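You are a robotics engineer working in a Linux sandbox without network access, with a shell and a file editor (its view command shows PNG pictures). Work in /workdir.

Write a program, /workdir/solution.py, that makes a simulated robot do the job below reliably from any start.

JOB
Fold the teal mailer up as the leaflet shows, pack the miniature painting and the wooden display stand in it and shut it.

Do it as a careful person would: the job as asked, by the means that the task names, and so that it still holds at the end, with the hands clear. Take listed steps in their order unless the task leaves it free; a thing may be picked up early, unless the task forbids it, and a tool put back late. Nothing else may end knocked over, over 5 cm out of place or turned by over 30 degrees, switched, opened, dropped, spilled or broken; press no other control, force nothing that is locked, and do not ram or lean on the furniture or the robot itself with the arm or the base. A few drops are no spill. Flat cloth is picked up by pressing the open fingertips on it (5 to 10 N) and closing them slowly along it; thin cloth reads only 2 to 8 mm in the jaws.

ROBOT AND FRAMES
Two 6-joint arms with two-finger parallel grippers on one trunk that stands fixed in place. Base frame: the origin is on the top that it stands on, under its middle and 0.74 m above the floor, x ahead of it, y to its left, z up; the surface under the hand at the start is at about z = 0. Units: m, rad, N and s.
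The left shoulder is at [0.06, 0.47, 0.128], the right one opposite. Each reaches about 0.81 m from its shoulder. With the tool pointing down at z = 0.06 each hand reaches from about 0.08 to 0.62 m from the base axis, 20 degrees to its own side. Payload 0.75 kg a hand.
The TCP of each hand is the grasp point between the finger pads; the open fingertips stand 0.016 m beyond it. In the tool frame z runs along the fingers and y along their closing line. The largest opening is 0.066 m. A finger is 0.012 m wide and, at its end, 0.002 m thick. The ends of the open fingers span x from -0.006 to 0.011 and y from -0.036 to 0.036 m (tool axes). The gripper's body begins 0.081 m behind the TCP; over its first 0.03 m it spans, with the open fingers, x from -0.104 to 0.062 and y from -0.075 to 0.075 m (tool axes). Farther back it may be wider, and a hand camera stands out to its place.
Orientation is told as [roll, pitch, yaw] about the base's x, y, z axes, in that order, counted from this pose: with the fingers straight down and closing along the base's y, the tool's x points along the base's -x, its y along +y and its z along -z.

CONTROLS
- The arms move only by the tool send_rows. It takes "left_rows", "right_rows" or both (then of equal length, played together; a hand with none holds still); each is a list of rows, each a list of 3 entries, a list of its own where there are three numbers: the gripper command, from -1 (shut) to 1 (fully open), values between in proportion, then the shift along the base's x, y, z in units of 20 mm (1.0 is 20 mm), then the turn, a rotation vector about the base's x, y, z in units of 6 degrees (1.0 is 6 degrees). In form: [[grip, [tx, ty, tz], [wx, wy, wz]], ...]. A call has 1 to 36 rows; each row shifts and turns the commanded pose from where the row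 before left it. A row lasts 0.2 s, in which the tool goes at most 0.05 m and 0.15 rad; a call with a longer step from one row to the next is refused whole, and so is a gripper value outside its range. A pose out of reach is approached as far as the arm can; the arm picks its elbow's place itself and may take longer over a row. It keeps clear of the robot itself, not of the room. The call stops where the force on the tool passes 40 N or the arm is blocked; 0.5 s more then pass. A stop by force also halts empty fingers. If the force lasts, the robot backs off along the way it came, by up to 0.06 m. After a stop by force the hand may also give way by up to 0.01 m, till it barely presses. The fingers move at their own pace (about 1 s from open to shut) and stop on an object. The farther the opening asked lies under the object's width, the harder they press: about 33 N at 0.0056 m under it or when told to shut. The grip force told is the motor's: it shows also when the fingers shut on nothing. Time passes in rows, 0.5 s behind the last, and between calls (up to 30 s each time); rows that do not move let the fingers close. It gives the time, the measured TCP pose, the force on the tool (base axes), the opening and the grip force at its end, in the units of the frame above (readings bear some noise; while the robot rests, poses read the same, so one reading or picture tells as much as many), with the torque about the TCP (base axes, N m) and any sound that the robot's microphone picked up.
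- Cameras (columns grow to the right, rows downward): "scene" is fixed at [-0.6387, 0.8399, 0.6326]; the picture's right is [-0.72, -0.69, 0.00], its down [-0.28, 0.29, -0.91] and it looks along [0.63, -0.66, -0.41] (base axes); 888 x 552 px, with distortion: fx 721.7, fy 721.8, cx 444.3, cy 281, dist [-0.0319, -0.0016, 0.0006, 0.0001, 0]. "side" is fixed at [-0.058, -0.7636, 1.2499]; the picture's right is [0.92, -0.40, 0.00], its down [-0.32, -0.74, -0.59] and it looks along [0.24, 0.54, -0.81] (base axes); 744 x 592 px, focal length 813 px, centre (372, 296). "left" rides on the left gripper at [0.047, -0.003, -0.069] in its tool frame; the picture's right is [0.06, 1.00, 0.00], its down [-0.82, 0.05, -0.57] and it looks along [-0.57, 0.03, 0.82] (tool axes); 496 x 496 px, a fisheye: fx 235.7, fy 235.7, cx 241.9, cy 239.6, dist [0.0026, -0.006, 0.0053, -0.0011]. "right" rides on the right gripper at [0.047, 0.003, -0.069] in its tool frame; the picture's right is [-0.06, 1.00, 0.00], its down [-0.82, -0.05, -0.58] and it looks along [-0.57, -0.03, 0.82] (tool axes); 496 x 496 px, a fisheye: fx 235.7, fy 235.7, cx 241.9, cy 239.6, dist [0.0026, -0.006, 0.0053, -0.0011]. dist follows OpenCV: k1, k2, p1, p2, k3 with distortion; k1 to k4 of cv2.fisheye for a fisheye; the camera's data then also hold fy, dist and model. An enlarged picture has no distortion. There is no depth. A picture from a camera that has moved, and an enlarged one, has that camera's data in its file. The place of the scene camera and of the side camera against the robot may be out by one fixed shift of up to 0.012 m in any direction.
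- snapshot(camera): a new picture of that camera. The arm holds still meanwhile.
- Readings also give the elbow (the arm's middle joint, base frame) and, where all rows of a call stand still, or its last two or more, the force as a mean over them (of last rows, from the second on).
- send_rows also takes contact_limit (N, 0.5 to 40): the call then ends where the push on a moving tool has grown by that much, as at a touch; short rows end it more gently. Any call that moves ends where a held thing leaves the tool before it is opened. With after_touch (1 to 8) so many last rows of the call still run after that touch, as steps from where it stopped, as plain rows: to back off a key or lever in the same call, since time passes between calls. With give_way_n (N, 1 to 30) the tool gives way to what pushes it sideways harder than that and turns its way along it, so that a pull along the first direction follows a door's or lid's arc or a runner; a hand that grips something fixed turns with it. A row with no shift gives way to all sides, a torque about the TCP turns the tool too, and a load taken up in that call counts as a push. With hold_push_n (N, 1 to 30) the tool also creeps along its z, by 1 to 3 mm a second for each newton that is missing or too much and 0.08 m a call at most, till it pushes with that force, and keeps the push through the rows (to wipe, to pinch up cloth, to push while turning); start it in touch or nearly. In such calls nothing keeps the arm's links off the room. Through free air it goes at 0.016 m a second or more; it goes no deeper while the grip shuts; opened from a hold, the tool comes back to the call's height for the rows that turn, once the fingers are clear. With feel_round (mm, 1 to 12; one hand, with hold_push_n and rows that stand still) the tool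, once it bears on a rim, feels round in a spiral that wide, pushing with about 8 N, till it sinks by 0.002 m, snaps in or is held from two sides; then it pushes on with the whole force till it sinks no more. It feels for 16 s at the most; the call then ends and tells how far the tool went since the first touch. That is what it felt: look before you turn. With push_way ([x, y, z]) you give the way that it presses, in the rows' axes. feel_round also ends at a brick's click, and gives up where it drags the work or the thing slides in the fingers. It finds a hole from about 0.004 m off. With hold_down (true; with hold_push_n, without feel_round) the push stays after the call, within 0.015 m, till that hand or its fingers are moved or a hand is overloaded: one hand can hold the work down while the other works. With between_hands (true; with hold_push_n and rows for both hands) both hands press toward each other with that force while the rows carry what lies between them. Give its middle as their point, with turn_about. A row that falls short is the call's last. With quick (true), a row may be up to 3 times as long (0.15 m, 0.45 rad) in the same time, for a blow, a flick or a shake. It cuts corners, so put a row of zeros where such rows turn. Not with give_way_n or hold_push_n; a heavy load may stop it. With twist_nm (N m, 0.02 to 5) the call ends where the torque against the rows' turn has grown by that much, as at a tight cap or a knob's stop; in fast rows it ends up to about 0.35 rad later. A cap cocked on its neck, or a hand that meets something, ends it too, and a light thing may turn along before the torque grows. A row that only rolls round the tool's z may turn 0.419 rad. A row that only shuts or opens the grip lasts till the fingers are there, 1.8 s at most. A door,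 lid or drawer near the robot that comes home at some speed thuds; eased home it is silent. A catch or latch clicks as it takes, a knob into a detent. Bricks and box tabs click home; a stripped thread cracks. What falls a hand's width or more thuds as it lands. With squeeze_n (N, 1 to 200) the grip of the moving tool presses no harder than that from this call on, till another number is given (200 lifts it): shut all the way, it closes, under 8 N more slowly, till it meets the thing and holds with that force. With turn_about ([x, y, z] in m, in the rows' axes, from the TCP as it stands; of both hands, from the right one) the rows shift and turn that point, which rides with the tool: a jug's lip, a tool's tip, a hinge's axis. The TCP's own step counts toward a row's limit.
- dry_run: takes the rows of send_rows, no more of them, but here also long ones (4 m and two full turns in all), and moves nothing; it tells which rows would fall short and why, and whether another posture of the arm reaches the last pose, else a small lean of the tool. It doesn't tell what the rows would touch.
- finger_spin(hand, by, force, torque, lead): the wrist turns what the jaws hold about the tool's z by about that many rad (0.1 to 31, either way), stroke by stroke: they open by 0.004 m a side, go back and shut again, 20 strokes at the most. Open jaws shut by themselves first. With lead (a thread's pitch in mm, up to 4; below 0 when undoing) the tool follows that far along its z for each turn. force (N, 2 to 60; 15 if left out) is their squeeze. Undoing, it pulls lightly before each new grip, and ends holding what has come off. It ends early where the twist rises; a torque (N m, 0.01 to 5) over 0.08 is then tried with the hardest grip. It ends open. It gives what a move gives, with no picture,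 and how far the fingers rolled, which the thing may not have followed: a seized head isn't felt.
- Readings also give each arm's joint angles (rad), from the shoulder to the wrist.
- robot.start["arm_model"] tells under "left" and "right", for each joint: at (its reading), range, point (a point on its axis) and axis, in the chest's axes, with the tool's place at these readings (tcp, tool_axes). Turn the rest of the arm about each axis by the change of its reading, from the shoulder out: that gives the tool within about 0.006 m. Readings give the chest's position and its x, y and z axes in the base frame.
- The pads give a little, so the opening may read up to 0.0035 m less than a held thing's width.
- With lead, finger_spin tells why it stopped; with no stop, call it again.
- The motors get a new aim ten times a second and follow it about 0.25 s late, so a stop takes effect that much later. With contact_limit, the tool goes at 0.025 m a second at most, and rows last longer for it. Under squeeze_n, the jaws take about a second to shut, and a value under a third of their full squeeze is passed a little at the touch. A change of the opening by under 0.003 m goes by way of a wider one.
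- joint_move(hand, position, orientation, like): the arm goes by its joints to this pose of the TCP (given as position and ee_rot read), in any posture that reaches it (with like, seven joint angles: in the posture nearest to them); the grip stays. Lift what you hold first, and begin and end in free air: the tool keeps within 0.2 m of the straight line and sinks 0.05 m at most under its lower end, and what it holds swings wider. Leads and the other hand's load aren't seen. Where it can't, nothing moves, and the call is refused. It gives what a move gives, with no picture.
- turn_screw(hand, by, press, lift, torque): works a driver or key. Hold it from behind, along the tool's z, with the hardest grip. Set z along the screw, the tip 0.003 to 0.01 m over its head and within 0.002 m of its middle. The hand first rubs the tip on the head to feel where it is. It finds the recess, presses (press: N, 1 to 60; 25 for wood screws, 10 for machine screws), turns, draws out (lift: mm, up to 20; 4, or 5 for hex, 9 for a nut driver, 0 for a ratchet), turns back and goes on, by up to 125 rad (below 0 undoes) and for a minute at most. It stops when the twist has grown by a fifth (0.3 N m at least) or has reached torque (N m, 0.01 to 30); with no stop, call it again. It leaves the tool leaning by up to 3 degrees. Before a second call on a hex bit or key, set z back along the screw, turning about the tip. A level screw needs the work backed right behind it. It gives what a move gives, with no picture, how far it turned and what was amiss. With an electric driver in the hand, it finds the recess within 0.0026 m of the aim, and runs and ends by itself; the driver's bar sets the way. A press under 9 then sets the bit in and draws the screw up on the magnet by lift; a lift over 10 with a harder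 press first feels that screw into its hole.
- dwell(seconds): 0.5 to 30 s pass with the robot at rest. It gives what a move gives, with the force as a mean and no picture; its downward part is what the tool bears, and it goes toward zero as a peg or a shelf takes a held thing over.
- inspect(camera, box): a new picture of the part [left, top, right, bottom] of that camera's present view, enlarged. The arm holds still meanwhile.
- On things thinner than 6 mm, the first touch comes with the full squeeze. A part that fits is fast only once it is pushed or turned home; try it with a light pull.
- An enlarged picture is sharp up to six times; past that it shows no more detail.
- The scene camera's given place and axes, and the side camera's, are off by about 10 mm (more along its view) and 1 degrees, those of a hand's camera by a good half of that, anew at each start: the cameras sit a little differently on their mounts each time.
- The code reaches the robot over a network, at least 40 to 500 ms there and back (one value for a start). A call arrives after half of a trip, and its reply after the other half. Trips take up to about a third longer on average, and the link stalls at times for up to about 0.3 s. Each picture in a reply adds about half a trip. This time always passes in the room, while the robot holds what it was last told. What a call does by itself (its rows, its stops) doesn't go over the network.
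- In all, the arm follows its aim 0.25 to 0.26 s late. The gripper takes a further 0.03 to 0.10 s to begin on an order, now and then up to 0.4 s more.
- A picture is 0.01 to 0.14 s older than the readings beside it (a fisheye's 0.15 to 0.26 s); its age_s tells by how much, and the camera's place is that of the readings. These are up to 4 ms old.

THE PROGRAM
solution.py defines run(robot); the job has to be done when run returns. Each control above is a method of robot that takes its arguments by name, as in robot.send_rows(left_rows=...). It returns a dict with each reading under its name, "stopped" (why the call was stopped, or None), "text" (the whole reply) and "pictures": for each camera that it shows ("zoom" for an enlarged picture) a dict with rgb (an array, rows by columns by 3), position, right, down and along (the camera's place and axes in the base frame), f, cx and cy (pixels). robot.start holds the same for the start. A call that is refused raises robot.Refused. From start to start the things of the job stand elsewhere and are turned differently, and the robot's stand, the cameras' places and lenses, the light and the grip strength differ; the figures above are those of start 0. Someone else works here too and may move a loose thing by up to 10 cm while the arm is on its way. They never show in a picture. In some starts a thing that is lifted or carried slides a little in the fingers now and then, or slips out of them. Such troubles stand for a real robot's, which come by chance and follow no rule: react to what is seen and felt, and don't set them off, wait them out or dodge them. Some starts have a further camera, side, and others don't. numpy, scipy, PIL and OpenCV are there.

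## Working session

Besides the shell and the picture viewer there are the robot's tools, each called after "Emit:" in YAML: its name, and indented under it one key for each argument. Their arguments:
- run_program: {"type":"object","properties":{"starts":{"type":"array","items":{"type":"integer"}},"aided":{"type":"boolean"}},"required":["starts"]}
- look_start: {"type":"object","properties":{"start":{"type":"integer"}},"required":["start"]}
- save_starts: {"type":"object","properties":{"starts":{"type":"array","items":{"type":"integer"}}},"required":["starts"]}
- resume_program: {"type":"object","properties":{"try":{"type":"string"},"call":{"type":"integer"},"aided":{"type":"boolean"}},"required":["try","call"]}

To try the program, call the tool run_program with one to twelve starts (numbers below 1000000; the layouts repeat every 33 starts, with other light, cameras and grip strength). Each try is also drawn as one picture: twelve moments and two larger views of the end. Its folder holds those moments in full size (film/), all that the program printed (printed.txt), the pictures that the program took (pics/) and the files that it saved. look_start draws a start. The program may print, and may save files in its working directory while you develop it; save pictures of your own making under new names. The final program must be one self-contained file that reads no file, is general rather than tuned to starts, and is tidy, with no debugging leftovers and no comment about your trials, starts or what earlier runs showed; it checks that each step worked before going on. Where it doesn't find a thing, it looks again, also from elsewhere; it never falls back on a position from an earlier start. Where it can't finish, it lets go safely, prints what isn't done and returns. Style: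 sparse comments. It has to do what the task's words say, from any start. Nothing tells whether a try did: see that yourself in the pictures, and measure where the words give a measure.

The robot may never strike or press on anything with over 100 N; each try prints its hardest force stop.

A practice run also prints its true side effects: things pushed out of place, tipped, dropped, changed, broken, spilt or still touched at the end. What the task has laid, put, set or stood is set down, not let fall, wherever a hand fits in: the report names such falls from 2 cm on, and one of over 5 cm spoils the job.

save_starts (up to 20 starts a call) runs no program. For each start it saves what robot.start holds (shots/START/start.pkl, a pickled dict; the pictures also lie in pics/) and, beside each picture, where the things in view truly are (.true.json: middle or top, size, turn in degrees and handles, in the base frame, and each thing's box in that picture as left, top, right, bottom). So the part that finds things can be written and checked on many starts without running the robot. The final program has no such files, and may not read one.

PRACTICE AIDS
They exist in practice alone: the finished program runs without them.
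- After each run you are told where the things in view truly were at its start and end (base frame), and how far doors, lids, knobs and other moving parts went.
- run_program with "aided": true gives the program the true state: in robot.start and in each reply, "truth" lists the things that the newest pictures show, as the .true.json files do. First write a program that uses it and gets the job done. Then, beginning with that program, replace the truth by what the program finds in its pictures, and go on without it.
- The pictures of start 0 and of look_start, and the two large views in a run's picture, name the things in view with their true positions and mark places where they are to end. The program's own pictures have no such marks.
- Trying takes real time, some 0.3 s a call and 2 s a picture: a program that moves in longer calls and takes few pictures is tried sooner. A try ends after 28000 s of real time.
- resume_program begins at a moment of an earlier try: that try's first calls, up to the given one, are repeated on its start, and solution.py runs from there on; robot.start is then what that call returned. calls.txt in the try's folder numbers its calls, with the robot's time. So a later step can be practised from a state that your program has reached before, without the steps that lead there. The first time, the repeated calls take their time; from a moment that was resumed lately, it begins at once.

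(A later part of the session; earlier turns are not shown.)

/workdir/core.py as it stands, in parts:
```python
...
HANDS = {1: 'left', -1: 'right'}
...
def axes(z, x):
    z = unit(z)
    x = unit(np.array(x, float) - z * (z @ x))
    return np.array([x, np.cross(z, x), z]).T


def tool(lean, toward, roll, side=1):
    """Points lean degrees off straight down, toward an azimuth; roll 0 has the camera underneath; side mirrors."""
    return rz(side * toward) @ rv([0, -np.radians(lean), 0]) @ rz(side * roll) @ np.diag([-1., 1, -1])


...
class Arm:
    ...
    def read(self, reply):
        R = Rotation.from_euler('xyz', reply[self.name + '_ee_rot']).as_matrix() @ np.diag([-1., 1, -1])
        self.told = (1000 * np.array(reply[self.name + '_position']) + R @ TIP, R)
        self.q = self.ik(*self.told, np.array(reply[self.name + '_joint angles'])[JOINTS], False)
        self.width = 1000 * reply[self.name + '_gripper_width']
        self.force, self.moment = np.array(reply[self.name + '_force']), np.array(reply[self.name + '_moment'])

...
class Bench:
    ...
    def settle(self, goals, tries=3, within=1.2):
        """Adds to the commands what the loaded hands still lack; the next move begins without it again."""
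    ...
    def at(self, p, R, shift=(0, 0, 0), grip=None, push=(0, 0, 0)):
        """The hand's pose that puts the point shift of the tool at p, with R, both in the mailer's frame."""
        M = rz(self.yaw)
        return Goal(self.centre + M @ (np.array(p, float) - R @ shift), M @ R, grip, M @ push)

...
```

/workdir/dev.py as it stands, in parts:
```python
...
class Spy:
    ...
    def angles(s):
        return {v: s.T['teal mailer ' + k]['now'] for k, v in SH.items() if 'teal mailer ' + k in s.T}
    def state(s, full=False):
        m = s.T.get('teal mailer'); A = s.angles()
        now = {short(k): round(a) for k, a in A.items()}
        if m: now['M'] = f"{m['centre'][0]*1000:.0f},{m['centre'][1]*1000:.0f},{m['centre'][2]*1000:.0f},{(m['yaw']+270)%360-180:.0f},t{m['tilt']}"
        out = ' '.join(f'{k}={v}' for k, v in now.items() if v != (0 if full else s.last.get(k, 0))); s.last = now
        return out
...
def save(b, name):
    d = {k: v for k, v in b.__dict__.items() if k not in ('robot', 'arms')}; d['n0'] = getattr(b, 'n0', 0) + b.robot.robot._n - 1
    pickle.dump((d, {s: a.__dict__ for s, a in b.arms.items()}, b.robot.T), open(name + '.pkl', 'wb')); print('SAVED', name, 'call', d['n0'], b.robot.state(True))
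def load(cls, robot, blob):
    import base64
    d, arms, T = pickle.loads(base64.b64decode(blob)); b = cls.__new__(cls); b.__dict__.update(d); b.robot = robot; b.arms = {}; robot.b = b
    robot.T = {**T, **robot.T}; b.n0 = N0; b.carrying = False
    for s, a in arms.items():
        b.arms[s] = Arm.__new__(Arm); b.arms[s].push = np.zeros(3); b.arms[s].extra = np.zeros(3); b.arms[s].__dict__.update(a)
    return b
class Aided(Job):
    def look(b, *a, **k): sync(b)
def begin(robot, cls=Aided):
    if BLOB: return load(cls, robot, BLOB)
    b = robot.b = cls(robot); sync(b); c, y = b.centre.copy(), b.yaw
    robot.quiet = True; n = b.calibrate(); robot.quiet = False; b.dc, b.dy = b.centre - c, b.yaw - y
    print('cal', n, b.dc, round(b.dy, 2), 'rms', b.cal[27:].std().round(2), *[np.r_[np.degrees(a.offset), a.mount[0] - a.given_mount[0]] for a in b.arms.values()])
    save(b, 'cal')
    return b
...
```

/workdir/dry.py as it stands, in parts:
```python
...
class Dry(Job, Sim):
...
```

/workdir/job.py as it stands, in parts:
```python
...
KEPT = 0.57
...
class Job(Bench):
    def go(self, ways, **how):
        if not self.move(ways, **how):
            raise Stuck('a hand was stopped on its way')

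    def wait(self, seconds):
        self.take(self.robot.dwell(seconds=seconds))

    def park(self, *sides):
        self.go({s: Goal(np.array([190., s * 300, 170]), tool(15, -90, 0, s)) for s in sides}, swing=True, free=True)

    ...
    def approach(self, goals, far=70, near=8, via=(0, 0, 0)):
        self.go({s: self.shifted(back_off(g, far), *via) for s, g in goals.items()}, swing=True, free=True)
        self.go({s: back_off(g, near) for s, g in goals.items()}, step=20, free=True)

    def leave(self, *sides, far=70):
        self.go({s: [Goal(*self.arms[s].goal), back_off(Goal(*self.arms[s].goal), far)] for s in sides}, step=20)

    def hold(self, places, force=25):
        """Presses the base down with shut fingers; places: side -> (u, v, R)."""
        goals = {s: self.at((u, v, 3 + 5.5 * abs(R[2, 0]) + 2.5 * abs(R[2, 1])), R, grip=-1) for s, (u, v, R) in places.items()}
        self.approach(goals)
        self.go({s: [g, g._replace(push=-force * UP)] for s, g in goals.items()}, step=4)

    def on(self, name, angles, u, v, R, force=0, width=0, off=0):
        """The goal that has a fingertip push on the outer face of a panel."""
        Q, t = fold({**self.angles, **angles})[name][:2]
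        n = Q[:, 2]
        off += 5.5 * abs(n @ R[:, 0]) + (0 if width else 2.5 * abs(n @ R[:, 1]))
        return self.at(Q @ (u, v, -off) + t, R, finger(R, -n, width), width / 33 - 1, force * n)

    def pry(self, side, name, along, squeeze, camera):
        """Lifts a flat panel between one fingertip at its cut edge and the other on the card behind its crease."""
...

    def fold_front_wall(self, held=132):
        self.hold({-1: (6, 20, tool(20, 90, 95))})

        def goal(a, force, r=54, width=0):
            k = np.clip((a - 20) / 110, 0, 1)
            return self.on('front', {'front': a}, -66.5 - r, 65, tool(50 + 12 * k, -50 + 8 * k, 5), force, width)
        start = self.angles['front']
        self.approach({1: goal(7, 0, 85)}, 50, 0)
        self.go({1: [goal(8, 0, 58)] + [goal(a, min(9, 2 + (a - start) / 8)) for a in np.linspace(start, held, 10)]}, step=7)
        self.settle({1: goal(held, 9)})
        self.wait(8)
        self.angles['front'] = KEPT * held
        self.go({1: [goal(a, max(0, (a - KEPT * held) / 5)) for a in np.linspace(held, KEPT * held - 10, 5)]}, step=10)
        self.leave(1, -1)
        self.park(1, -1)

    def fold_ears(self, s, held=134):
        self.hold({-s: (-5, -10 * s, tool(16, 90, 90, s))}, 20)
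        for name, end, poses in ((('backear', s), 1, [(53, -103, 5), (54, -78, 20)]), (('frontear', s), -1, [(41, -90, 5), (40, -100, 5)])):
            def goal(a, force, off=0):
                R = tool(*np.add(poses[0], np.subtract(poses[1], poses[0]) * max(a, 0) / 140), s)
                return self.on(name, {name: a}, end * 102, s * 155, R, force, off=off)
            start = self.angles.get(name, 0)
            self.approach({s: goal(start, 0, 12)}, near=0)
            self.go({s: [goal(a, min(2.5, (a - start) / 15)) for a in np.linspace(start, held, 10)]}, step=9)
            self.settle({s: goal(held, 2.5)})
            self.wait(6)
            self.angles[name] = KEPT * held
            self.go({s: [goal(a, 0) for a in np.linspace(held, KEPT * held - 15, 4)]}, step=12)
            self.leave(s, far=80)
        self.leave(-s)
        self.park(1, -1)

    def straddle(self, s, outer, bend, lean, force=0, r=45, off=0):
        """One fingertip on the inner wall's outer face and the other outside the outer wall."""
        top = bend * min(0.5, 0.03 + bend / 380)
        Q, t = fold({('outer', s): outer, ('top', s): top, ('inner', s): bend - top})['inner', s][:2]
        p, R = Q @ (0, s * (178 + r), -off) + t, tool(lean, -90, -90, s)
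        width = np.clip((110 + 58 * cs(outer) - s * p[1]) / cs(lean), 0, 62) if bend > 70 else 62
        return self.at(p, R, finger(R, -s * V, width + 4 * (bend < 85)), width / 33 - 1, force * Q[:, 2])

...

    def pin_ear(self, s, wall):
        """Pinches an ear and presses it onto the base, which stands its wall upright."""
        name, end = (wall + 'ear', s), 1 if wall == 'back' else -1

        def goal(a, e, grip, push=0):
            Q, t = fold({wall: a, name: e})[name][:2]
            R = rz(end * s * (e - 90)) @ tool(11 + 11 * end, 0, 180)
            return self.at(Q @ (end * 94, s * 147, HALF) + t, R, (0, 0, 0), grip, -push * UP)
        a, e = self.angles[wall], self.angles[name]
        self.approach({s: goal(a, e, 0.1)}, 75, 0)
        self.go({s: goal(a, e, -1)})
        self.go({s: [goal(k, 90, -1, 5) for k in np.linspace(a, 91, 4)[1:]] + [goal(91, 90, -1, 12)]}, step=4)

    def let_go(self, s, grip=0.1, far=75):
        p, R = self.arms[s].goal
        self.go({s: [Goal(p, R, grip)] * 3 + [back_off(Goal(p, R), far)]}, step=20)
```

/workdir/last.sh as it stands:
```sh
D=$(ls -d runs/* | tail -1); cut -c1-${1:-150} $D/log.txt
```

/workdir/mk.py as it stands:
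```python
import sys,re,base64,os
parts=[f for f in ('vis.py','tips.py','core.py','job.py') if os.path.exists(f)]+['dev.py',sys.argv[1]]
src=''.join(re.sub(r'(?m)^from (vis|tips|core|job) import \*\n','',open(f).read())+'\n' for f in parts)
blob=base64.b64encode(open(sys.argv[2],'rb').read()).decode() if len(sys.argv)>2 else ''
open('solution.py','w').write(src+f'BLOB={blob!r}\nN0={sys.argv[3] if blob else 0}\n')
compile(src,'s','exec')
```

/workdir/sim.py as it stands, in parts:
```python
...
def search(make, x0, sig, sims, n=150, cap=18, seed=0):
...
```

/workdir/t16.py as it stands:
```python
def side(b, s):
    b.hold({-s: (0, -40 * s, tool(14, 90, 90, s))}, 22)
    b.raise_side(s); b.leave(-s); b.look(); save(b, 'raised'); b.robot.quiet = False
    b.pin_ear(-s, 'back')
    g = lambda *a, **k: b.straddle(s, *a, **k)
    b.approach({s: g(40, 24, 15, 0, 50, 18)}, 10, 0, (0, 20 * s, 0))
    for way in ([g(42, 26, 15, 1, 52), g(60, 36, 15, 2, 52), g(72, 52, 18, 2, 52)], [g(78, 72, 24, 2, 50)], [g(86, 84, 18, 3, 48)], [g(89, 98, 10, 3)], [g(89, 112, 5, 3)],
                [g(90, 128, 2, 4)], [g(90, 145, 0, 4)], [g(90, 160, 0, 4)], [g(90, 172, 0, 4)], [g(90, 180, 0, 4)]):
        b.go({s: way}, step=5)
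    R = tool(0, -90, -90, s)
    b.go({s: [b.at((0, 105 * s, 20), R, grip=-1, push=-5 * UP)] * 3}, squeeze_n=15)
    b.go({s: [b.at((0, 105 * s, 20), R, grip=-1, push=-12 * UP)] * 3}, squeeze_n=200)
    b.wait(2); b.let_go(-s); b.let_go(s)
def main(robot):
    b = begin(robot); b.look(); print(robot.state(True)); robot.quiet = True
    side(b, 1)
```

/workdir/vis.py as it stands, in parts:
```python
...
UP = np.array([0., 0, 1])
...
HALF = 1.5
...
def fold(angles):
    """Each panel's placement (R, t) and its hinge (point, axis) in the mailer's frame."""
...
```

```bash
cd /workdir && cut -c1-150 runs/031_start23/log.txt; echo; cut -c1-130 runs/035_start23/log.txt | tail -22; for r in 036 038 039 040; do echo $r; cut -c1-160 runs/${r}_start23/log.txt | grep -E "F=|B=" | tail -8; done
```

```text
front 20 28  (0|w61|F18) (3|w60|F20) (3|w60|F20) (10|w60|F23) (14|w60|F26) (20|w60|F27) (26|w60|F26) (34|w60|F27) (44|w60|F27) F=17 M=215,42,2,6,t0
SAVED pried call 16
19 R[24 41 5] e[-1 1 1] F[0 -1 31] w0  
20 L[-140 77 31] e[0 1 -1] F[1 3 1] w30  
21 L[-127 76 22] e[0 0 1] F[-1 0 2] w30  
22 L[-109 75 20] e[0 -1 -1] F[-3 -3 -2] w30  
23 L[-108 75 22] e[-3 -1 -10] F[-3 -3 -3] w30 F=18  left hand out of reach, approached as far as the arm can: row 1 (row 1: the arm would meet the rob
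24 L[-108 75 23] e[-9 -1 -21] F[-3 -4 -3] w30   left hand out of reach, approached as far as the arm can: row 1 (row 1: the arm would meet the robot's
25 L[-108 75 23] e[-19 -1 -31] F[-3 -4 -2] w30   left hand out of reach, approached as far as the arm can: row 1 (row 1: the arm would meet the robot'
26 L[-108 75 23] e[-30 -1 -38] F[-3 -4 -4] w30   left hand out of reach, approached as far as the arm can: row 1 (row 1: the arm would meet the robot'
27 L[-108 75 23] e[-43 -1 -41] F[-3 -2 -3] w30   left hand out of reach, approached as far as the arm can: row 1 (row 1: the arm would meet the robot'
28 L[-108 75 23] e[-57 -1 -41] F[-1 -4 -3] w30   left hand out of reach, approached as far as the arm can: row 1 (row 1: the arm would meet the robot'
29 L[-108 75 23] e[-10 -1 -22] F[-3 -3 -3] w30 F=19  left hand out of reach, approached as far as the arm can: row 1 (row 1: the arm would meet the ro
30 L[-54 79 44] e[-3 3 -21] F[-9 -7 -4] w32 F=99 
31 dwell F=105 M=215,42,2,5,t0
32 dwell F=107 M=216,43,2,5,t0
33 L[-91 77 31] e[8 1 -14] F[1 2 1] w30 F=58  left hand out of reach, approached as far as the arm can: row 10 (row 10: the arm would meet the robot's
34 dwell F=57
36 L[-26 82 45] e[12 5 -16] F[-9 0 2] w31 F=136 lfe=-2 rfe=-2 
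37 L[-21 82 39] e[5 5 -15] F[-13 10 19] w30 F=145 lfe=-20 rfe=-20 
38 L[-79 77 42] e[7 0 -14] F[2 3 1] w30 F=73 lfe=-10 rfe=-10 
39 dwell F=72

54 L[-30 69 42] e[5 4 -3] F[-4 0 5] w0 F=134 
55 L[-30 69 42] e[5 4 -4] F[-2 1 3] w0 F=135 lfe=-1 rfe=-1 
56 L[-31 69 43] e[4 4 -3] F[0 4 2] w0 F=134 
57 L[-34 66 46] e[1 1 0] F[-1 4 2] w0 F=129 
58 L[-88 64 52] e[-1 -1 0] F[2 2 0] w0 F=73 
59 L[-128 106 91] e[-1 0 0] F[-1 -4 -2] w0 R[7 -3 70] e[2 1 1] F[3 5 -2] w0  
60 L[-12 295 169] e[1 0 -1] F[0 -1 -2] w0 R[-83 -300 171] e[2 1 1] F[2 2 1] w0  
SAVED front call 80 F=73 lfe=-1 lw=3 rfe=-1 M=237,8,2,7,t0
61 R[-9 -46 66] e[-1 -1 -1] F[-2 -3 0] w0  
62 R[-8 -18 12] e[0 0 1] F[-3 -3 1] w0  
63 R[-8 -14 3] e[0 1 -1] F[-1 -4 23] w0 M=237,9,2,7,t0 
64 L[92 201 48] e[-2 -1 0] F[0 0 1] w0  
65 L[107 207 32] e[-2 0 0] F[1 0 2] w0  
66 L[107 171 2] e[5 16 16] F[1 -1 2] w0 M=238,9,2,7,t0 stopped in row 4 (left hand): the force on the tool passed its limit at 40 
    ~~~~~~~~~~~~~^^^^^^^^^^^^^^^^^^^^^^^^^^^^^^^^^
  File "solution.py", line 568, in approach
    self.go({s: back_off(g, near) for s, g in goals.items()}, step=20, free=True)
    ~~~~~~~^^^^^^^^^^^^^^^^^^^^^^^^^^^^^^^^^^^^^^^^^^^^^^^^^^^^^^^^^^^^^^^^^^^^^^
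  File "solution.py", line 558, in go
    raise Stuck('a hand was stopped on its way')
<run_path>.Stuck: a hand was stopped on its way

036
038
SAVED drag call 52 B=27 lw=26 M=239,3,2,3,t0
SAVED back call 64 B=71 Lid=1 lw=23 M=239,3,2,3,t0
54 L[-89 69 26] e[-4 -1 0] F[-3 3 24] w60 F=45 
56 L[-90 69 28] e[-5 -1 2] F[-4 3 5] w65 F=20 
SAVED pry call 78 F=20 B=71 Lid=1 lw=23 M=242,3,2,2,t0
SAVED front call 91 F=78 B=71 Lid=1 lfe=-1 lw=23 rfe=-1 M=242,3,2,2,t0
78 L[48 70 47] e[4 1 0] F[-2 4 2] w0 B=69 lbe=144 
83 L[39 132 49] e[1 0 0] F[-1 0 -4] w0 B=65 lbe=82 
039
F=78 B=71 Lid=1 lfe=-1 lw=21 rfe=-1 M=241,5,2,4,t0
SAVED inner call 121 F=78 B=70 lfe=-1 li=21 lw=21 rfe=-1 ri=21 M=242,5,2,4,t0
040
58 R[1 -57 71] e[1 0 -1] F[0 0 -2] w0 F=61 B=58 lfe=146 lbe=141 lt=31 li=40 
59 R[-73 -296 170] e[1 2 0] F[2 2 2] w0 F=60 B=56 lfe=145 lbe=139 lo=110 lt=30 li=39 
60 L[1 83 60] e[1 -7 13] F[-3 7 20] w43 F=58 B=59 lfe=153 lbe=151 lo=113 lt=43 li=34 M=243,0,2,4,t0 
61 L[1 88 41] e[1 -6 13] F[0 -2 2] w33 F=53 B=51 lfe=168 lbe=167 lo=116 lt=78 li=36 rfe=78 M=241,14,2,2,t0 stopped in row 4 (left hand): the held thing left the
62 L[1 89 42] e[1 -11 17] F[0 -3 25] w26 F=51 B=50 lfe=170 lbe=170 lo=117 lt=95 li=20 
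63 L[1 94 44] e[1 -11 19] F[1 -4 15] w23 F=54 B=51 lfe=172 lbe=172 lo=113 lt=113 li=7 
65 dwell F=53 lt=141 li=-24
66 L[1 102 103] e[1 -3 3] F[0 -1 -3] w30 F=54 B=52 lo=111 lt=117 li=6 M=241,20,2,2,t0 
```

```bash
cd /workdir && cat d1.py | head -40; cat d3.py | head -30; cat t14.py t15.py
```

```text
from sim import *
def Wf(s,hu,hv,hl,ht,hr,pl,pt,pr,pl2,pt2,pr2,ear,sd):
    F=[]; H=s.at((hu,hv*sd,4),tool(hl,ht*sd,hr*sd)); e=('frontear' if ear<0 else 'backear',int(sd))
    for a,f in ((0,70),(0,0),(35,0),(70,0),(105,0),(140,0),(65,80)):
        k=a/140; A={'back':68,'front':76,e:a,('wing',1):23}; R=tool(pl+(pl2-pl)*k,sd*(pt+(pt2-pt)*k),(pr+(pr2-pr)*k)*sd)
        F.append(({-sd:(H,0),sd:(s.at(on(e,A,ear*(66.5+36),sd*155,3)-f*R[:,2],R),0)},A,{sd:{e:('tip','fin')}}))
    return F
S=[Sim(240,0,0)]
for r in (-100,0,60):
  search(Wf,[-8,-15,25,90,90,52,-91,r,55,-70,r,1,1],[0,0,0,0,0,6,10,20,6,10,20,0,0],S,70)
from dry import *
wing=("wing",1)
def Lf(s,hu,hv,hl,ht,hr,pl,pt,a0,k,fr):
    RH=tool(hl,ht,hr); H=s.at((max(hu,-60),hv,4),RH); F=[]
    for a in (30,90,130):
        A={'back':a,'lid':5,('wing',1):36,'front':fr}; R=rv([0,-np.radians(a0+a*k/100),0])@tool(pl,pt,90)
        F.append(({-1:(H,0),1:(s.on(wing,A,205,122,R,0,24),24)},A,{1:{('wing',1):('tip','fin')}}))
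    return F
S=[Dry(250,0,0)]
for r in (-90,-30,30,90):
  search(Lf,[-55,0,46,45,r,45,-115,-10,50,0],[8,15,6,15,20,5,8,8,8,0],S,120)
def main(robot):
    b = begin(robot); robot.quiet = True
    b.park(1, -1); b.lift_lid(); b.look(); save(b, 'lid')
    b.drag(np.array([243, 0, 0.]), 0); b.look(); save(b, 'drag')
    b.fold_back_wall(); b.look(); save(b, 'back'); robot.quiet = False
    b.pry(1, 'front', 70, 18); b.park(1); b.look(); save(b, 'pry'); robot.quiet = True
    b.fold_front_wall(); b.look(); save(b, 'front'); robot.quiet = False
    b.fold_ears(1); b.look(); robot.quiet = True; b.fold_ears(-1); b.look(); save(b, 'ears')
def probe(b, side, name, along, press=20):
    _, hinge, way, outline = PANELS[name]
    way, length = np.array([*way, 0]), (np.subtract(outline, hinge) @ way).max()
    across = V if way[0] else U
    pivot = np.array([*hinge, 4]) + along * across + way * (length - max(64 - (63.5 - length) / 3, 0))
    camera = side * V if way[0] else -U
    def goal(angle, push=0, grip=None, width=66):
        R = axes(way * sn(angle) - UP * cs(angle), camera)
        return b.at(pivot + UP * max(0, -66 * sn(angle) - 3), R, finger(R, -way, width), grip, -push * UP)
    b.approach({side: goal(-6, grip=1)}, 50); a = b.arms[side]; ax = rz(b.yaw) @ np.cross(way, UP)
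    out = [f'air {a.moment @ ax:.2f}']
    b.go({side: [goal(-6), goal(-6, 8)]}, step=4); dz = (a.pose[0] - a.goal[0])[2]; pivot[2] += dz; out += [f'dz {dz:.1f} F {a.force[2]:.0f}']
    for t in np.arange(-6, 1.6, 0.75):
        b.go({side: goal(t, press)}); z = b.local(*a.pose)[1][:, 2]
        out.append(f'{np.degrees(np.arcsin(z @ way)):.1f}:{a.moment @ ax:.2f}/{a.force[2]:.0f}')
    print(name, *out); b.leave(side); b.park(side); b.look()
def main(robot):
    b = begin(robot); robot.quiet = True; b.park(1, -1)
    probe(b, 1, ('wing', 1), 205); probe(b, 1, ('inner', 1), 0); probe(b, -1, ('inner', -1), 0); probe(b, 1, 'front', 70)
    b.drag(np.array([240, 42, 0.]), 6); b.look()
    b.pry(1, 'front', 70, 20, 26); b.park(1); b.look(); print(robot.state())
    b.hold({-1: (6, 20, tool(20, 90, 95))})
    def goal(a, force, r=54, width=0):
        k = np.clip((a - 20) / 110, 0, 1)
        return b.on('front', {'front': a}, -66.5 - r, 65, tool(50 + 12 * k, -50 + 8 * k, 5), force, width)
    b.approach({1: goal(7, 0, 85)}, 50, 0); b.go({1: [goal(8, 0, 58), goal(17, 2)]}, step=7); lo = 17
    for held, wait in ((100, 0), (100, 0), (100, 10), (128, 0), (128, 0), (128, 0), (128, 3), (128, 15), (140, 0), (150, 0)):
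        b.go({1: [goal(a, min(6, (a - lo) / 8)) for a in np.linspace(lo, held, 8)]}, step=9)
        if wait: robot.dwell(seconds=wait)
        h = robot.angles(); lo = held - 72
        b.go({1: [goal(a, 0) for a in np.linspace(held, lo, 7)]}, step=12); r = robot.angles()['front']
        robot.dwell(seconds=3); print(held, wait, 'held', h['front'], h['frontear', 1], 'rest', r, robot.angles()['front'], robot.angles()['frontear', 1])
```

```bash
cd /workdir && grep -h "held " runs/03[5-9]*/log.txt | grep rest | cut -c1-100; cat > d4.py <<'E'
from dry import *
def Ff(s,hu,hv,hl,ht,hr,pl,pt,pr,pl2,pt2,pr2,pv):
    H=s.at((hu,hv,4),tool(hl,ht,hr)); F=[]
    for a in (10,60,110,135,155):
        k=np.clip((a-90)/65,0,1); e=-max(0,a-135)*2.5
        A={'back':70,'front':a,('wing',1):23,('frontear',1):e,('frontear',-1):e}
        R=tool(pl+(pl2-pl)*k,pt+(pt2-pt)*k,pr+(pr2-pr)*k)
        F.append(({-1:(H,0),1:(s.on('front',A,-66.5-54,pv,R),0)},A,{1:{'front':('tip',)}}))
    return F
S=[Dry(240,0,0)]
search(Ff,[25,-30,20,90,95,56,-45,5,35,-45,5,55],[8,15,5,15,20,5,8,15,5,10,15,10],S,150)
search(Ff,[25,-50,20,90,0,56,-45,5,35,-45,5,55],[8,15,5,15,20,5,8,15,5,10,15,10],S,150)
E
cat dry.py; time python3 d4.py
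```

```text
100 0 held 101.9 0.0 rest 50.3 50.3 0.0
100 0 held 103.0 0.0 rest 53.2 53.2 0.0
100 10 held 102.8 0.0 rest 59.5 59.5 0.0
128 0 held 127.8 0.0 rest 66.8 66.8 0.0
128 0 held 129.6 0.0 rest 70.1 70.1 0.0
128 0 held 129.7 0.0 rest 72.4 72.4 0.0
128 3 held 130.1 0.0 rest 76.0 76.0 0.0
128 15 held 132.2 0.0 rest 78.4 78.4 0.0
140 0 held 138.2 -5.6 rest 80.0 80.0 -0.5
150 0 held 140.7 -11.5 rest 81.4 81.4 -0.6
from sim import *
from job import *
import sys
class Dry(Job, Sim):
    log = {}; stage = ''; every = 2
    def look(s, *a, **k): pass
    def settle(s, *a, **k): return True
    def move(s, ways, step=35, swing=False, **k):
        plans = {h: s.arms[h].plan(w if isinstance(w, list) else [w], step, swing) for h, w in ways.items()}
        n = max(map(len, plans.values())); s.rows = getattr(s, 'rows', 0) + n + 3
        f = sys._getframe(1)
        while f.f_code.co_name in ('go', 'park', 'approach', 'leave', 'hold'): f = f.f_back
        where = f'{f.f_code.co_name}:{f.f_lineno}'
        for i in range(n):
            for h, p in plans.items():
                a = s.arms[h]; a.aim, a.grip, a.push = p[min(i, len(p) - 1)]; a.q = a.aim; a.width = max(0, 33 * (a.grip + 1))
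            if (n - 1 - i) % s.every == 0 and s.checking:
                for key, v in s.check({h: (a.goal, a.width) for h, a in s.arms.items()}, s.angles).items():
                    if not swing and key[2:5] in ('tip', 'fin') and 'table' not in key and 'other' not in key: continue
                    if v < s.log.get(where, {}).get(key, 12): s.log.setdefault(where, {})[key] = v
        return True
    def report(s):
        for w, d in s.log.items(): print(w, ' | '.join(f'{v:.0f} {k}' for k, v in sorted(d.items(), key=lambda x: x[1])[:4]).replace("'", ''))
        s.log.clear()
[ 22. -30.  16.  76. 109.  48. -41.  12.  28. -63.  -9.  73.] -674
1 L fin+1 front@0 | 6 L rail pole@0 | 8 L tip+1 (frontear, 1)@0 | 11 R fin+1 front@4 | 13 R fish lid@0 | 14 R rail (frontear, -1)@4 | 16 L fish (frontear, 1)@4
[  24. -138.   31.   84.   26.   43.  -40.   10.   13.  -48.  -13.   77.] -728
2 L fin+1 front@0 | 7 L rail pole@0 | 7 L tip+1 (frontear, 1)@0 | 16 R fin+1 (frontear, -1)@3 | 16 R rail (wing, -1)@0 | 20 L fin+1 table@0 | 20 R joint@0
real	0m55.636s
user	0m54.292s
sys	0m0.276s
```

```bash
cd /workdir && python3 - <<'E'
s=open('job.py').read()
a=s.index("    def fold_front_wall"); b=s.index("    def fold_ears")
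s=s[:a]+'''    def fold_front_wall(self, held=149):
        self.hold({-1: (24, -30, tool(17, 80, 105))})

        def goal(a, force, r=54):
            k = np.clip((a - 90) / 60, 0, 1)
            return self.on('front', {'front': a}, -66.5 - r, 68, tool(50 - 20 * k, -45 - 15 * k, 8 - 12 * k), force)
        start = self.angles['front']
        self.approach({1: goal(7, 0, 85)}, 50, 0)
        self.go({1: [goal(8, 0, 58)] + [goal(a, min(9, 2 + (a - start) / 8)) for a in np.linspace(start, 133, 10)]}, step=7)
        self.go({1: [goal(a, 9 + (a - 133) * 0.7) for a in np.linspace(133, held, 4)]}, step=4)
        self.settle({1: goal(held, 20)})
        self.wait(8)
        self.angles['front'] = KEPT * held
        self.go({1: [goal(a, max(0, (a - KEPT * held) / 5)) for a in np.linspace(held, KEPT * held - 10, 5)]}, step=10)
        self.leave(1, -1)
        self.park(1, -1)

'''+s[b:]
open('job.py','w').write(s)
E
cat > t17.py <<'E'
def main(robot):
    b = begin(robot); b.look(); print(robot.state(True))
    b.hold({-1: (24, -30, tool(17, 80, 105))})
    def goal(a, force, r=54):
        k = np.clip((a - 90) / 60, 0, 1)
        return b.on('front', {'front': a}, -66.5 - r, 68, tool(50 - 20 * k, -45 - 15 * k, 8 - 12 * k), force)
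    b.approach({1: goal(60, 0)}, 50, 0)
    b.go({1: [goal(a, min(9, (a - 70) / 6)) for a in np.linspace(70, 133, 7)]}, step=7)
    for a in (138, 142, 146, 149, 152):
        b.go({1: goal(a, 9 + (a - 133) * 0.7)}, step=4)
    b.settle({1: goal(152, 22)}); b.wait(8)
    b.go({1: [goal(a, max(0, (a - 85) / 5)) for a in np.linspace(150, 72, 5)]}, step=10)
    b.leave(1, -1); b.park(1, -1); b.look(); save(b, 'front'); robot.quiet = True
    for s in HANDS: b.pry(s, ('inner', s), 0, 15, U); b.park(s); b.look()
    save(b, 'inner')
    b.fold_ears(1); b.look(); print(robot.state()); b.fold_ears(-1); b.look(); save(b, 'ears')
E
python3 mk.py t17.py runs/038_start23/front.pkl 91
```

```text
(no output)
```

Emit:
resume_program:
  try: "038_start23"
  call: 91
  aided: true

```text
start 23: the program ran to its end; ended at 439 s after 94 calls; force stops 0; side effects: none; picture: runs/043_start23/film.png
truly, at the start (base frame, m): teal mailer middle [0.217, 0.042, 0.002], turned -84.0 degrees; miniature painting middle [0.35, 0.441, 0.008], turned 47.0 degrees; teal mailer inside top [0.221, 0.042, 0.003], turned -84.0 degrees; wooden display stand middle [0.066, -0.298, 0.008], turned -8.0 degrees; teal mailer right back ear middle [0.326, -0.083, 0.002], turned to 0.0 degrees (shut 90.0, open 0.0); teal mailer right lid wing middle [0.423, -0.059, 0.002], turned to 0.0 degrees (shut 90.0, open 0.0); teal mailer right outer wall middle [0.23, -0.098, 0.002], turned to 0.0 degrees (shut 90.0, open 0.0); teal mailer right wall top middle [0.233, -0.132, 0.002], turned to 0.0 degrees (shut 90.0, open 0.0); teal mailer back wall middle [0.314, 0.051, 0.002], turned to -0.0 degrees (shut 90.0, open 0.0); teal mailer right inner wall middle [0.237, -0.166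, 0.002], turned to 0.0 degrees (shut 90.0, open 0.0); orange colour block middle [0.338, -0.24, 0.008], turned -7.0 degrees; teal mailer lid middle [0.41, 0.06, 0.002], turned to -0.0 degrees (shut 90.0, open 0.0); teal mailer right front ear middle [0.133, -0.102, 0.002], turned to -0.0 degrees (shut 90.0, open 0.0); teal mailer left back ear middle [0.3, 0.185, 0.002], turned to 0.0 degrees (shut 90.0, open 0.0); teal mailer tuck flap middle [0.503, 0.069, 0.002], turned to -0.0 degrees (shut 90.0, open 0.0); teal mailer left outer wall middle [0.203, 0.181, 0.002], turned to 0.0 degrees (shut 90.0, open 0.0)
truly, at the end (base frame, m): teal mailer middle [0.242, 0.005, 0.002], turned -87.0 degrees; miniature painting middle [0.35, 0.441, 0.008], turned 47.0 degrees; teal mailer inside top [0.246, 0.005, 0.003], turned -87.0 degrees; wooden display stand middle [0.066, -0.298, 0.008], turned -8.0 degrees; teal mailer left inner wall middle [0.23, 0.211, 0.013], turned to 21.2 degrees (shut 90.0, open 0.0); teal mailer right inner wall middle [0.254, -0.202, 0.012], turned to 20.6 degrees (shut 90.0, open 0.0); teal mailer left wall top middle [0.232, 0.179, 0.002], turned to 0.0 degrees (shut 90.0, open 0.0); teal mailer right wall top middle [0.253, -0.17, 0.002], turned to 0.0 degrees (shut 90.0, open 0.0); teal mailer left front ear middle [0.194, 0.113, 0.036], turned to 78.6 degrees (shut 90.0, open 0.0); teal mailer left lid wing middle [0.351, 0.13, 0.121], turned to 21.2 degrees (shut 90.0, open 0.0); orange colour block middle [0.346, -0.253, 0.008], turned 18.0 degrees; teal mailer left outer wall middle [0.234, 0.144, 0.002], turned to 0.0 degrees (shut 90.0, open 0.0); teal mailer right front ear middle [0.207, -0.108, 0.036], turned to 78.6 degrees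 (shut 90.0, open 0.0); teal mailer left back ear middle [0.289, 0.118, 0.042], turned to 78.6 degrees (shut 90.0, open 0.0); teal mailer right outer wall middle [0.25, -0.135, 0.002], turned to 0.0 degrees (shut 90.0, open 0.0); teal mailer right back ear middle [0.303, -0.103, 0.042], turned to 77.4 degrees (shut 90.0, open 0.0)
truly, parts that move: teal mailer right back ear turns from 90 (shut) to 0 (open) degrees: 0 at the start, 0 to 139 on the way, 77.4 at the end; teal mailer right lid wing turns from 90 (shut) to 0 (open) degrees: 0 at the start, 0 to 0 on the way, 0 at the end; teal mailer right outer wall turns from 90 (shut) to 0 (open) degrees: 0 at the start, -0.1 to 0 on the way, 0 at the end; teal mailer right wall top turns from 90 (shut) to 0 (open) degrees: 0 at the start, -0.7 to 0.9 on the way, 0 at the end; teal mailer back wall turns from 90 (shut) to 0 (open) degrees: -0 at the start, -0 to 71.4 on the way, 63.6 at the end; teal mailer right inner wall turns from 90 (shut) to 0 (open) degrees: 0 at the start, 0 to 45.2 on the way, 20.6 at the end; teal mailer lid turns from 90 (shut) to 0 (open) degrees: -0 at the start, -0 to 0.7 on the way, 0.3 at the end; teal mailer right front ear turns from 90 (shut) to 0 (open) degrees: -0 at the start, -72.8 to 139.2 on the way, 78.6 at the end
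```

```bash
cd /workdir && sh last.sh 170
```

```text
F=78 B=71 Lid=1 lfe=-1 lw=21 rfe=-1 M=241,5,2,4,t0
1 R[19 -51 69] e[-1 -1 -2] F[-2 -4 0] w0  
2 R[23 -33 12] e[-1 -1 0] F[-1 -4 2] w0  
3 R[25 -29 4] e[1 1 -1] F[-2 -5 32] w0  
4 L[-127 95 77] e[0 0 0] F[0 0 1] w0  
5 L[-100 67 45] e[0 -1 0] F[1 3 2] w0  
6 L[-26 72 41] e[6 4 -2] F[-5 5 7] w0 F=138 lfe=-5 rfe=-5 
7 L[-23 72 38] e[6 4 -3] F[-6 4 9] w0 F=142 lfe=-15 rfe=-15 
8 L[-22 71 35] e[4 3 -3] F[-8 3 12] w0 F=146 lfe=-24 rfe=-24 
9 L[-20 71 32] e[4 3 -3] F[-8 7 15] w0 F=149 lfe=-34 rfe=-34 
10 L[-17 71 28] e[5 3 -5] F[-6 -3 12] w0 F=155 lfe=-56 rfe=-56 M=241,6,2,4,t0 
11 L[-16 72 24] e[5 4 -6] F[-6 -2 11] w0 F=160 lfe=-72 rfe=-72 
12 L[-15 72 25] e[5 4 -6] F[-5 -3 8] w0 F=159 lfe=-73 rfe=-73 
13 L[-16 73 26] e[5 5 -5] F[-3 -1 5] w0 F=158 lfe=-70 rfe=-70 
14 L[-17 73 28] e[4 5 -3] F[-2 4 3] w0 F=156 lfe=-63 rfe=-63 
15 dwell F=155
16 L[-90 68 51] e[0 0 0] F[1 4 1] w0 F=92 lfe=-36 rfe=-36 
17 L[-127 106 95] e[0 0 -1] F[-1 -3 -1] w0 R[22 -49 71] e[1 1 0] F[-1 -1 -3] w0  
18 L[-31 296 171] e[1 -1 1] F[1 -1 -3] w0 R[-70 -300 171] e[2 2 1] F[2 2 0] w0  
SAVED front call 109 F=92 B=71 Lid=1 lfe=-36 lw=21 rfe=-36 M=241,6,2,4,t0
tilt -3.2
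tilt -2.0
SAVED inner call 139 F=91 B=70 lfe=-36 li=21 lw=21 rfe=-36 ri=21 M=242,4,2,3,t0
F=84 B=65 lfe=79 lbe=79 M=242,5,2,3,t0
SAVED ears call 185 F=81 B=64 lfe=79 lbe=79 li=21 lw=21 rfe=79 rbe=77 ri=21 M=242,5,2,3,t0
```

```bash
cd /workdir && python3 - <<'E'
s=open('job.py').read()
a=s.index("    def pin_ear"); b=s.index("    def let_go")
s=s[:a]+'''    def pin_ear(self, s):
        """Pinches a back ear and presses it onto the base, which stands the back wall upright."""
        name = ('backear', s)

        def goal(a, e, grip, push=0):
            Q, t = fold({'back': a, name: e})[name][:2]
            n, R = Q[:, 2], tool(22, 0, 180)
            R = axes(R[:, 2] - n * (n @ R[:, 2]), R[:, 0] - n * (n @ R[:, 0]))
            return self.at(Q @ (94, s * 147, HALF) + t, R, (0, 0, 0), grip, -push * UP)
        a, e = self.angles['back'], self.angles[name]
        self.approach({s: goal(a, e, 0.1)}, 75, 0)
        self.go({s: goal(a, e, -1)})
        self.go({s: [goal(k, e, -1, 4) for k in np.linspace(a, 89, 4)[1:]] + [goal(89, e, -1, 12)]}, step=4)

'''+s[b:]
s=s.replace("p, R = Q @ (0, s * (178 + r), -off) + t, tool(lean, -90, -90, s)","p, R = Q @ (-5, s * (178 + r), -off) + t, tool(lean, -90, -90, s)")
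open('job.py','w').write(s)
s=open('t16.py').read().replace("b.pin_ear(-s, 'back')","b.pin_ear(-s); b.look()")
open('t16.py','w').write(s)
E
python3 mk.py t16.py runs/043_start23/ears.pkl 185
```

```text
(no output)
```

Emit:
resume_program:
  try: "043_start23"
  call: 185
  aided: true

```text
start 23: the program ran to its end; ended at 504 s after 30 calls; force stops 0; side effects: mailer left side is still touched; mailer left inner is still touched; mailer front is still touched; picture: runs/044_start23/film.png
truly, at the start (base frame, m): teal mailer middle [0.217, 0.042, 0.002], turned -84.0 degrees; miniature painting middle [0.35, 0.441, 0.008], turned 47.0 degrees; teal mailer inside top [0.221, 0.042, 0.003], turned -84.0 degrees; wooden display stand middle [0.066, -0.298, 0.008], turned -8.0 degrees; teal mailer right back ear middle [0.326, -0.083, 0.002], turned to 0.0 degrees (shut 90.0, open 0.0); teal mailer right lid wing middle [0.423, -0.059, 0.002], turned to 0.0 degrees (shut 90.0, open 0.0); teal mailer right outer wall middle [0.23, -0.098, 0.002], turned to 0.0 degrees (shut 90.0, open 0.0); teal mailer right wall top middle [0.233, -0.132, 0.002], turned to 0.0 degrees (shut 90.0, open 0.0); teal mailer back wall middle [0.314, 0.051, 0.002], turned to -0.0 degrees (shut 90.0, open 0.0); teal mailer right inner wall middle [0.237, -0.166, 0.002], turned to 0.0 degrees (shut 90.0, open 0.0); orange colour block middle [0.338, -0.24, 0.008], turned -7.0 degrees; teal mailer lid middle [0.41, 0.06, 0.002], turned to -0.0 degrees (shut 90.0, open 0.0); teal mailer right front ear middle [0.133, -0.102, 0.002], turned to -0.0 degrees (shut 90.0, open 0.0); teal mailer left back ear middle [0.3, 0.185, 0.002], turned to 0.0 degrees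 (shut 90.0, open 0.0); teal mailer tuck flap middle [0.503, 0.069, 0.002], turned to -0.0 degrees (shut 90.0, open 0.0); teal mailer left outer wall middle [0.203, 0.181, 0.002], turned to 0.0 degrees (shut 90.0, open 0.0)
truly, at the end (base frame, m): teal mailer middle [0.225, 0.017, 0.058], turned -89.0 degrees; miniature painting middle [0.35, 0.441, 0.008], turned 47.0 degrees; teal mailer inside top [0.229, 0.017, 0.057], turned -89.0 degrees; wooden display stand middle [0.066, -0.298, 0.008], turned -8.0 degrees; teal mailer left inner wall middle [0.248, 0.099, 0.105], turned to 100.6 degrees (shut 90.0, open 0.0); teal mailer left outer wall middle [0.24, 0.123, 0.097], turned to 87.5 degrees (shut 90.0, open 0.0); teal mailer left wall top middle [0.26, 0.119, 0.125], turned to 42.1 degrees (shut 90.0, open 0.0); teal mailer left front ear middle [0.209, 0.115, 0.121], turned to 89.2 degrees (shut 90.0, open 0.0); teal mailer right front ear middle [0.214, -0.1, 0.096], turned to 77.6 degrees (shut 90.0, open 0.0); teal mailer left back ear middle [0.275, 0.122, 0.075], turned to 89.1 degrees (shut 90.0, open 0.0); teal mailer right outer wall middle [0.229, -0.122, 0.043], turned to 2.1 degrees (shut 90.0, open 0.0); teal mailer right back ear middle [0.281, -0.093, 0.049], turned to 77.4 degrees (shut 90.0, open 0.0); teal mailer right wall top middle [0.231, -0.157, 0.04], turned to -0.1 degrees (shut 90.0, open 0.0); teal mailer right inner wall middle [0.238, -0.19, 0.045], turned to 20.3 degrees (shut 90.0, open 0.0); teal mailer front wall middle [0.185, 0.008, 0.124], turned to 83.1 degrees (shut 90.0, open 0.0); teal mailer left lid wing middle [0.353, 0.109, 0.14], turned to 87.5 degrees (shut 90.0, open 0.0)
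truly, parts that move: teal mailer right back ear turns from 90 (shut) to 0 (open) degrees: 0 at the start, 0 to 138.3 on the way, 77.4 at the end; teal mailer right lid wing turns from 90 (shut) to 0 (open) degrees: 0 at the start, 0 to 0 on the way, 0 at the end; teal mailer right outer wall turns from 90 (shut) to 0 (open) degrees: 0 at the start, -0.1 to 2.1 on the way, 2.1 at the end; teal mailer right wall top turns from 90 (shut) to 0 (open) degrees: 0 at the start, -0.6 to 0.7 on the way, -0.1 at the end; teal mailer back wall turns from 90 (shut) to 0 (open) degrees: -0 at the start, -0 to 88.1 on the way, 88.1 at the end; teal mailer right inner wall turns from 90 (shut) to 0 (open) degrees: 0 at the start, 0 to 44.9 on the way, 20.3 at the end; teal mailer lid turns from 90 (shut) to 0 (open) degrees: -0 at the start, -0 to 0.7 on the way, 0.4 at the end; teal mailer right front ear turns from 90 (shut) to 0 (open) degrees: -0 at the start, -73.8 to 138.6 on the way, 77.6 at the end
```

```bash
cd /workdir && sh last.sh 170
```

```text
F=81 B=64 lfe=79 lbe=78 li=21 lw=21 rfe=78 rbe=78 ri=20 M=242,6,2,3,t0
SAVED raised call 194 F=81 B=65 lfe=79 lbe=78 lo=42 lt=1 li=23 lw=21 rfe=78 rbe=78 ri=20 M=242,6,2,3,t0
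10 R[16 -124 113] e[1 2 0] F[1 4 0] w36  
11 R[40 -116 44] e[-1 -2 0] F[0 1 2] w36  
12 R[41 -116 42] e[-1 -2 -2] F[-2 -2 2] w2 rbe=77 M=243,5,2,3,t0 
13 R[26 -115 26] e[0 -1 -4] F[-2 -3 9] w2 B=87 lo=40 rbe=79 M=244,5,2,3,t0 
14 L[-3 255 84] e[2 0 0] F[1 0 -2] w62  
15 L[-5 233 75] e[0 0 0] F[-2 3 -1] w62  
16 L[-3 134 101] e[2 2 0] F[-2 8 3] w62 lfe=87 lbe=88 lo=76 lt=7 li=33 lw=99 rbe=81 ro=1 M=242,2,2,4,t0 
17 L[-3 102 87] e[2 0 2] F[1 1 6] w48 lfe=89 lbe=89 lo=86 lt=11 li=45 lw=157 M=241,2,2,5,t0 
18 L[-3 92 71] e[2 1 -1] F[-1 4 2] w53 lfe=90 lbe=90 lo=90 lt=17 li=63 lw=159 
19 L[-3 89 59] e[2 2 -3] F[-1 4 1] w51 lfe=89 lbe=89 lo=88 lt=16 li=89 lw=110 
20 L[-4 89 52] e[1 2 -1] F[-3 4 2] w48 lo=87 li=102 lw=100 
21 L[-4 91 40] e[1 2 -2] F[-2 5 2] w43 lo=88 lt=15 li=120 lw=108 
22 L[-4 94 32] e[1 1 0] F[-1 2 4] w35 lfe=90 lbe=90 lo=90 li=132 lw=112 M=241,2,2,4,t0 
23 L[-3 97 25] e[2 0 0] F[1 -6 4] w24 lt=32 li=128 lw=107 rbe=80 ro=0 M=241,4,2,4,t0 
24 L[-4 102 22] e[1 0 1] F[0 -1 0] w18 lt=48 li=122 lw=103 stopped in row 2 (left hand): the held thing left the tool; the commanded p
25 L[-2 105 22] e[3 0 3] F[2 -6 -2] w11 lt=52 li=124 lw=100 rbe=79 M=242,5,2,3,t0 
26 L[0 105 22] e[0 0 2] F[-2 7 3] w8 lt=58 li=121 M=244,4,2,3,t0 
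27 L[0 105 22] e[0 0 2] F[-3 2 8] w8 lt=59 li=120 
29 R[ 1 -114 106] e[4 5 7] F[1 0 -3] w36 F=83 B=88 lt=60 rbe=78 
30 L[1 102 99] e[1 -3 4] F[0 0 -2] w36 lfe=89 lbe=89 lo=87 lt=42 li=101 lw=88 rbe=77 ro=2 M=225,17,58,2,t35 
```

```bash
cd /workdir && grep -rihE "sound|heard|thud|click|microph" runs/*/log.txt runs/*/printed.txt runs/*/calls.txt | cut -c1-200 | sort | uniq -c | head; tail -8 runs/044_start23/calls.txt | cut -c1-250; python3 - <<'E'
import pickle,json
s=pickle.load(open('shots/23/start.pkl','rb')); print(s.keys()); print(s['text'][-600:])
d=pickle.load(open('runs/044_start23/raised.pkl','rb'))[2]
for k in ('teal mailer','teal mailer left inner wall','teal mailer left wall top','teal mailer inside'): print(d[k])
E
```

```text
208 492.0 s send_rows
209 493.3 s send_rows
210 494.2 s send_rows
211 495.6 s send_rows
212 497.0 s send_rows
213 499.6 s dwell
214 501.9 s send_rows
215 504.2 s send_rows
dict_keys(['stopped', 'text', 'time', 'left_position', 'left_ee_rot', 'left_force', 'left_moment', 'left_gripper_width', 'left_grasp_force', 'left_joint angles', 'left_elbow', 'right_position', 'right_ee_rot', 'right_force', 'right_moment', 'right_gripper_width', 'right_grasp_force', 'right_joint angles', 'right_elbow', 'chest position', 'chest axes', 'pictures', 'arm_model'])
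-0.2, -0.1]
left_moment: [0.03, 0.02, -0.01]
left_gripper_width: 0.0659
left_grasp_force: 0.0
left_joint angles: [0.86, 0.021, 0.0, 1.316, 0.0, 1.819, 0.857]
left_elbow: [0.1021, 0.4218, 0.4257]
right_position: [0.3433, -0.0828, 0.2044]
right_ee_rot: [-0.014, 0.009, 0.003]
right_force: [-0.5, 0.4, -0.5]
right_moment: [0.0, -0.03, 0.0]
right_gripper_width: 0.066
right_grasp_force: 0.1
right_joint angles: [0.939, 0.454, 0.0, 1.009, 0.0, 1.696, 0.935]
right_elbow: [0.1665, -0.3231, 0.3727]
chest position: [0.0, 0.0001, 0.1281]
chest axes: [[1.0, -0.0002, 0.0], [0.0002, 1.0, 0.0], [0.0, 0.0, 1.0]]
{'name': 'teal mailer', 'centre': [0.242, 0.006, 0.002], 'size': [0.216, 0.133, 0.003], 'yaw': -87.0, 'tilt': 0, 'foot_top_z': [0.0, 0.003]}
{'name': 'teal mailer left inner wall', 'centre': [0.232, 0.177, 0.077], 'handles': [[0.231, 0.186, 0.099]], 'moves': 'turns', 'axis': [1.0, 0.06, 0.0], 'pivot': [0.233, 0.165, 0.049], 'now': 22.9, 'shut_open': [90.0, 0.0]}
{'name': 'teal mailer left wall top', 'centre': [0.233, 0.163, 0.047], 'moves': 'turns', 'axis': [1.0, 0.06, 0.0], 'pivot': [0.233, 0.16, 0.044], 'now': 1.2, 'shut_open': [90.0, 0.0]}
{'name': 'teal mailer inside', 'top': [0.246, 0.006, 0.003], 'size': [0.172, 0.106], 'yaw': -87.0}
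```

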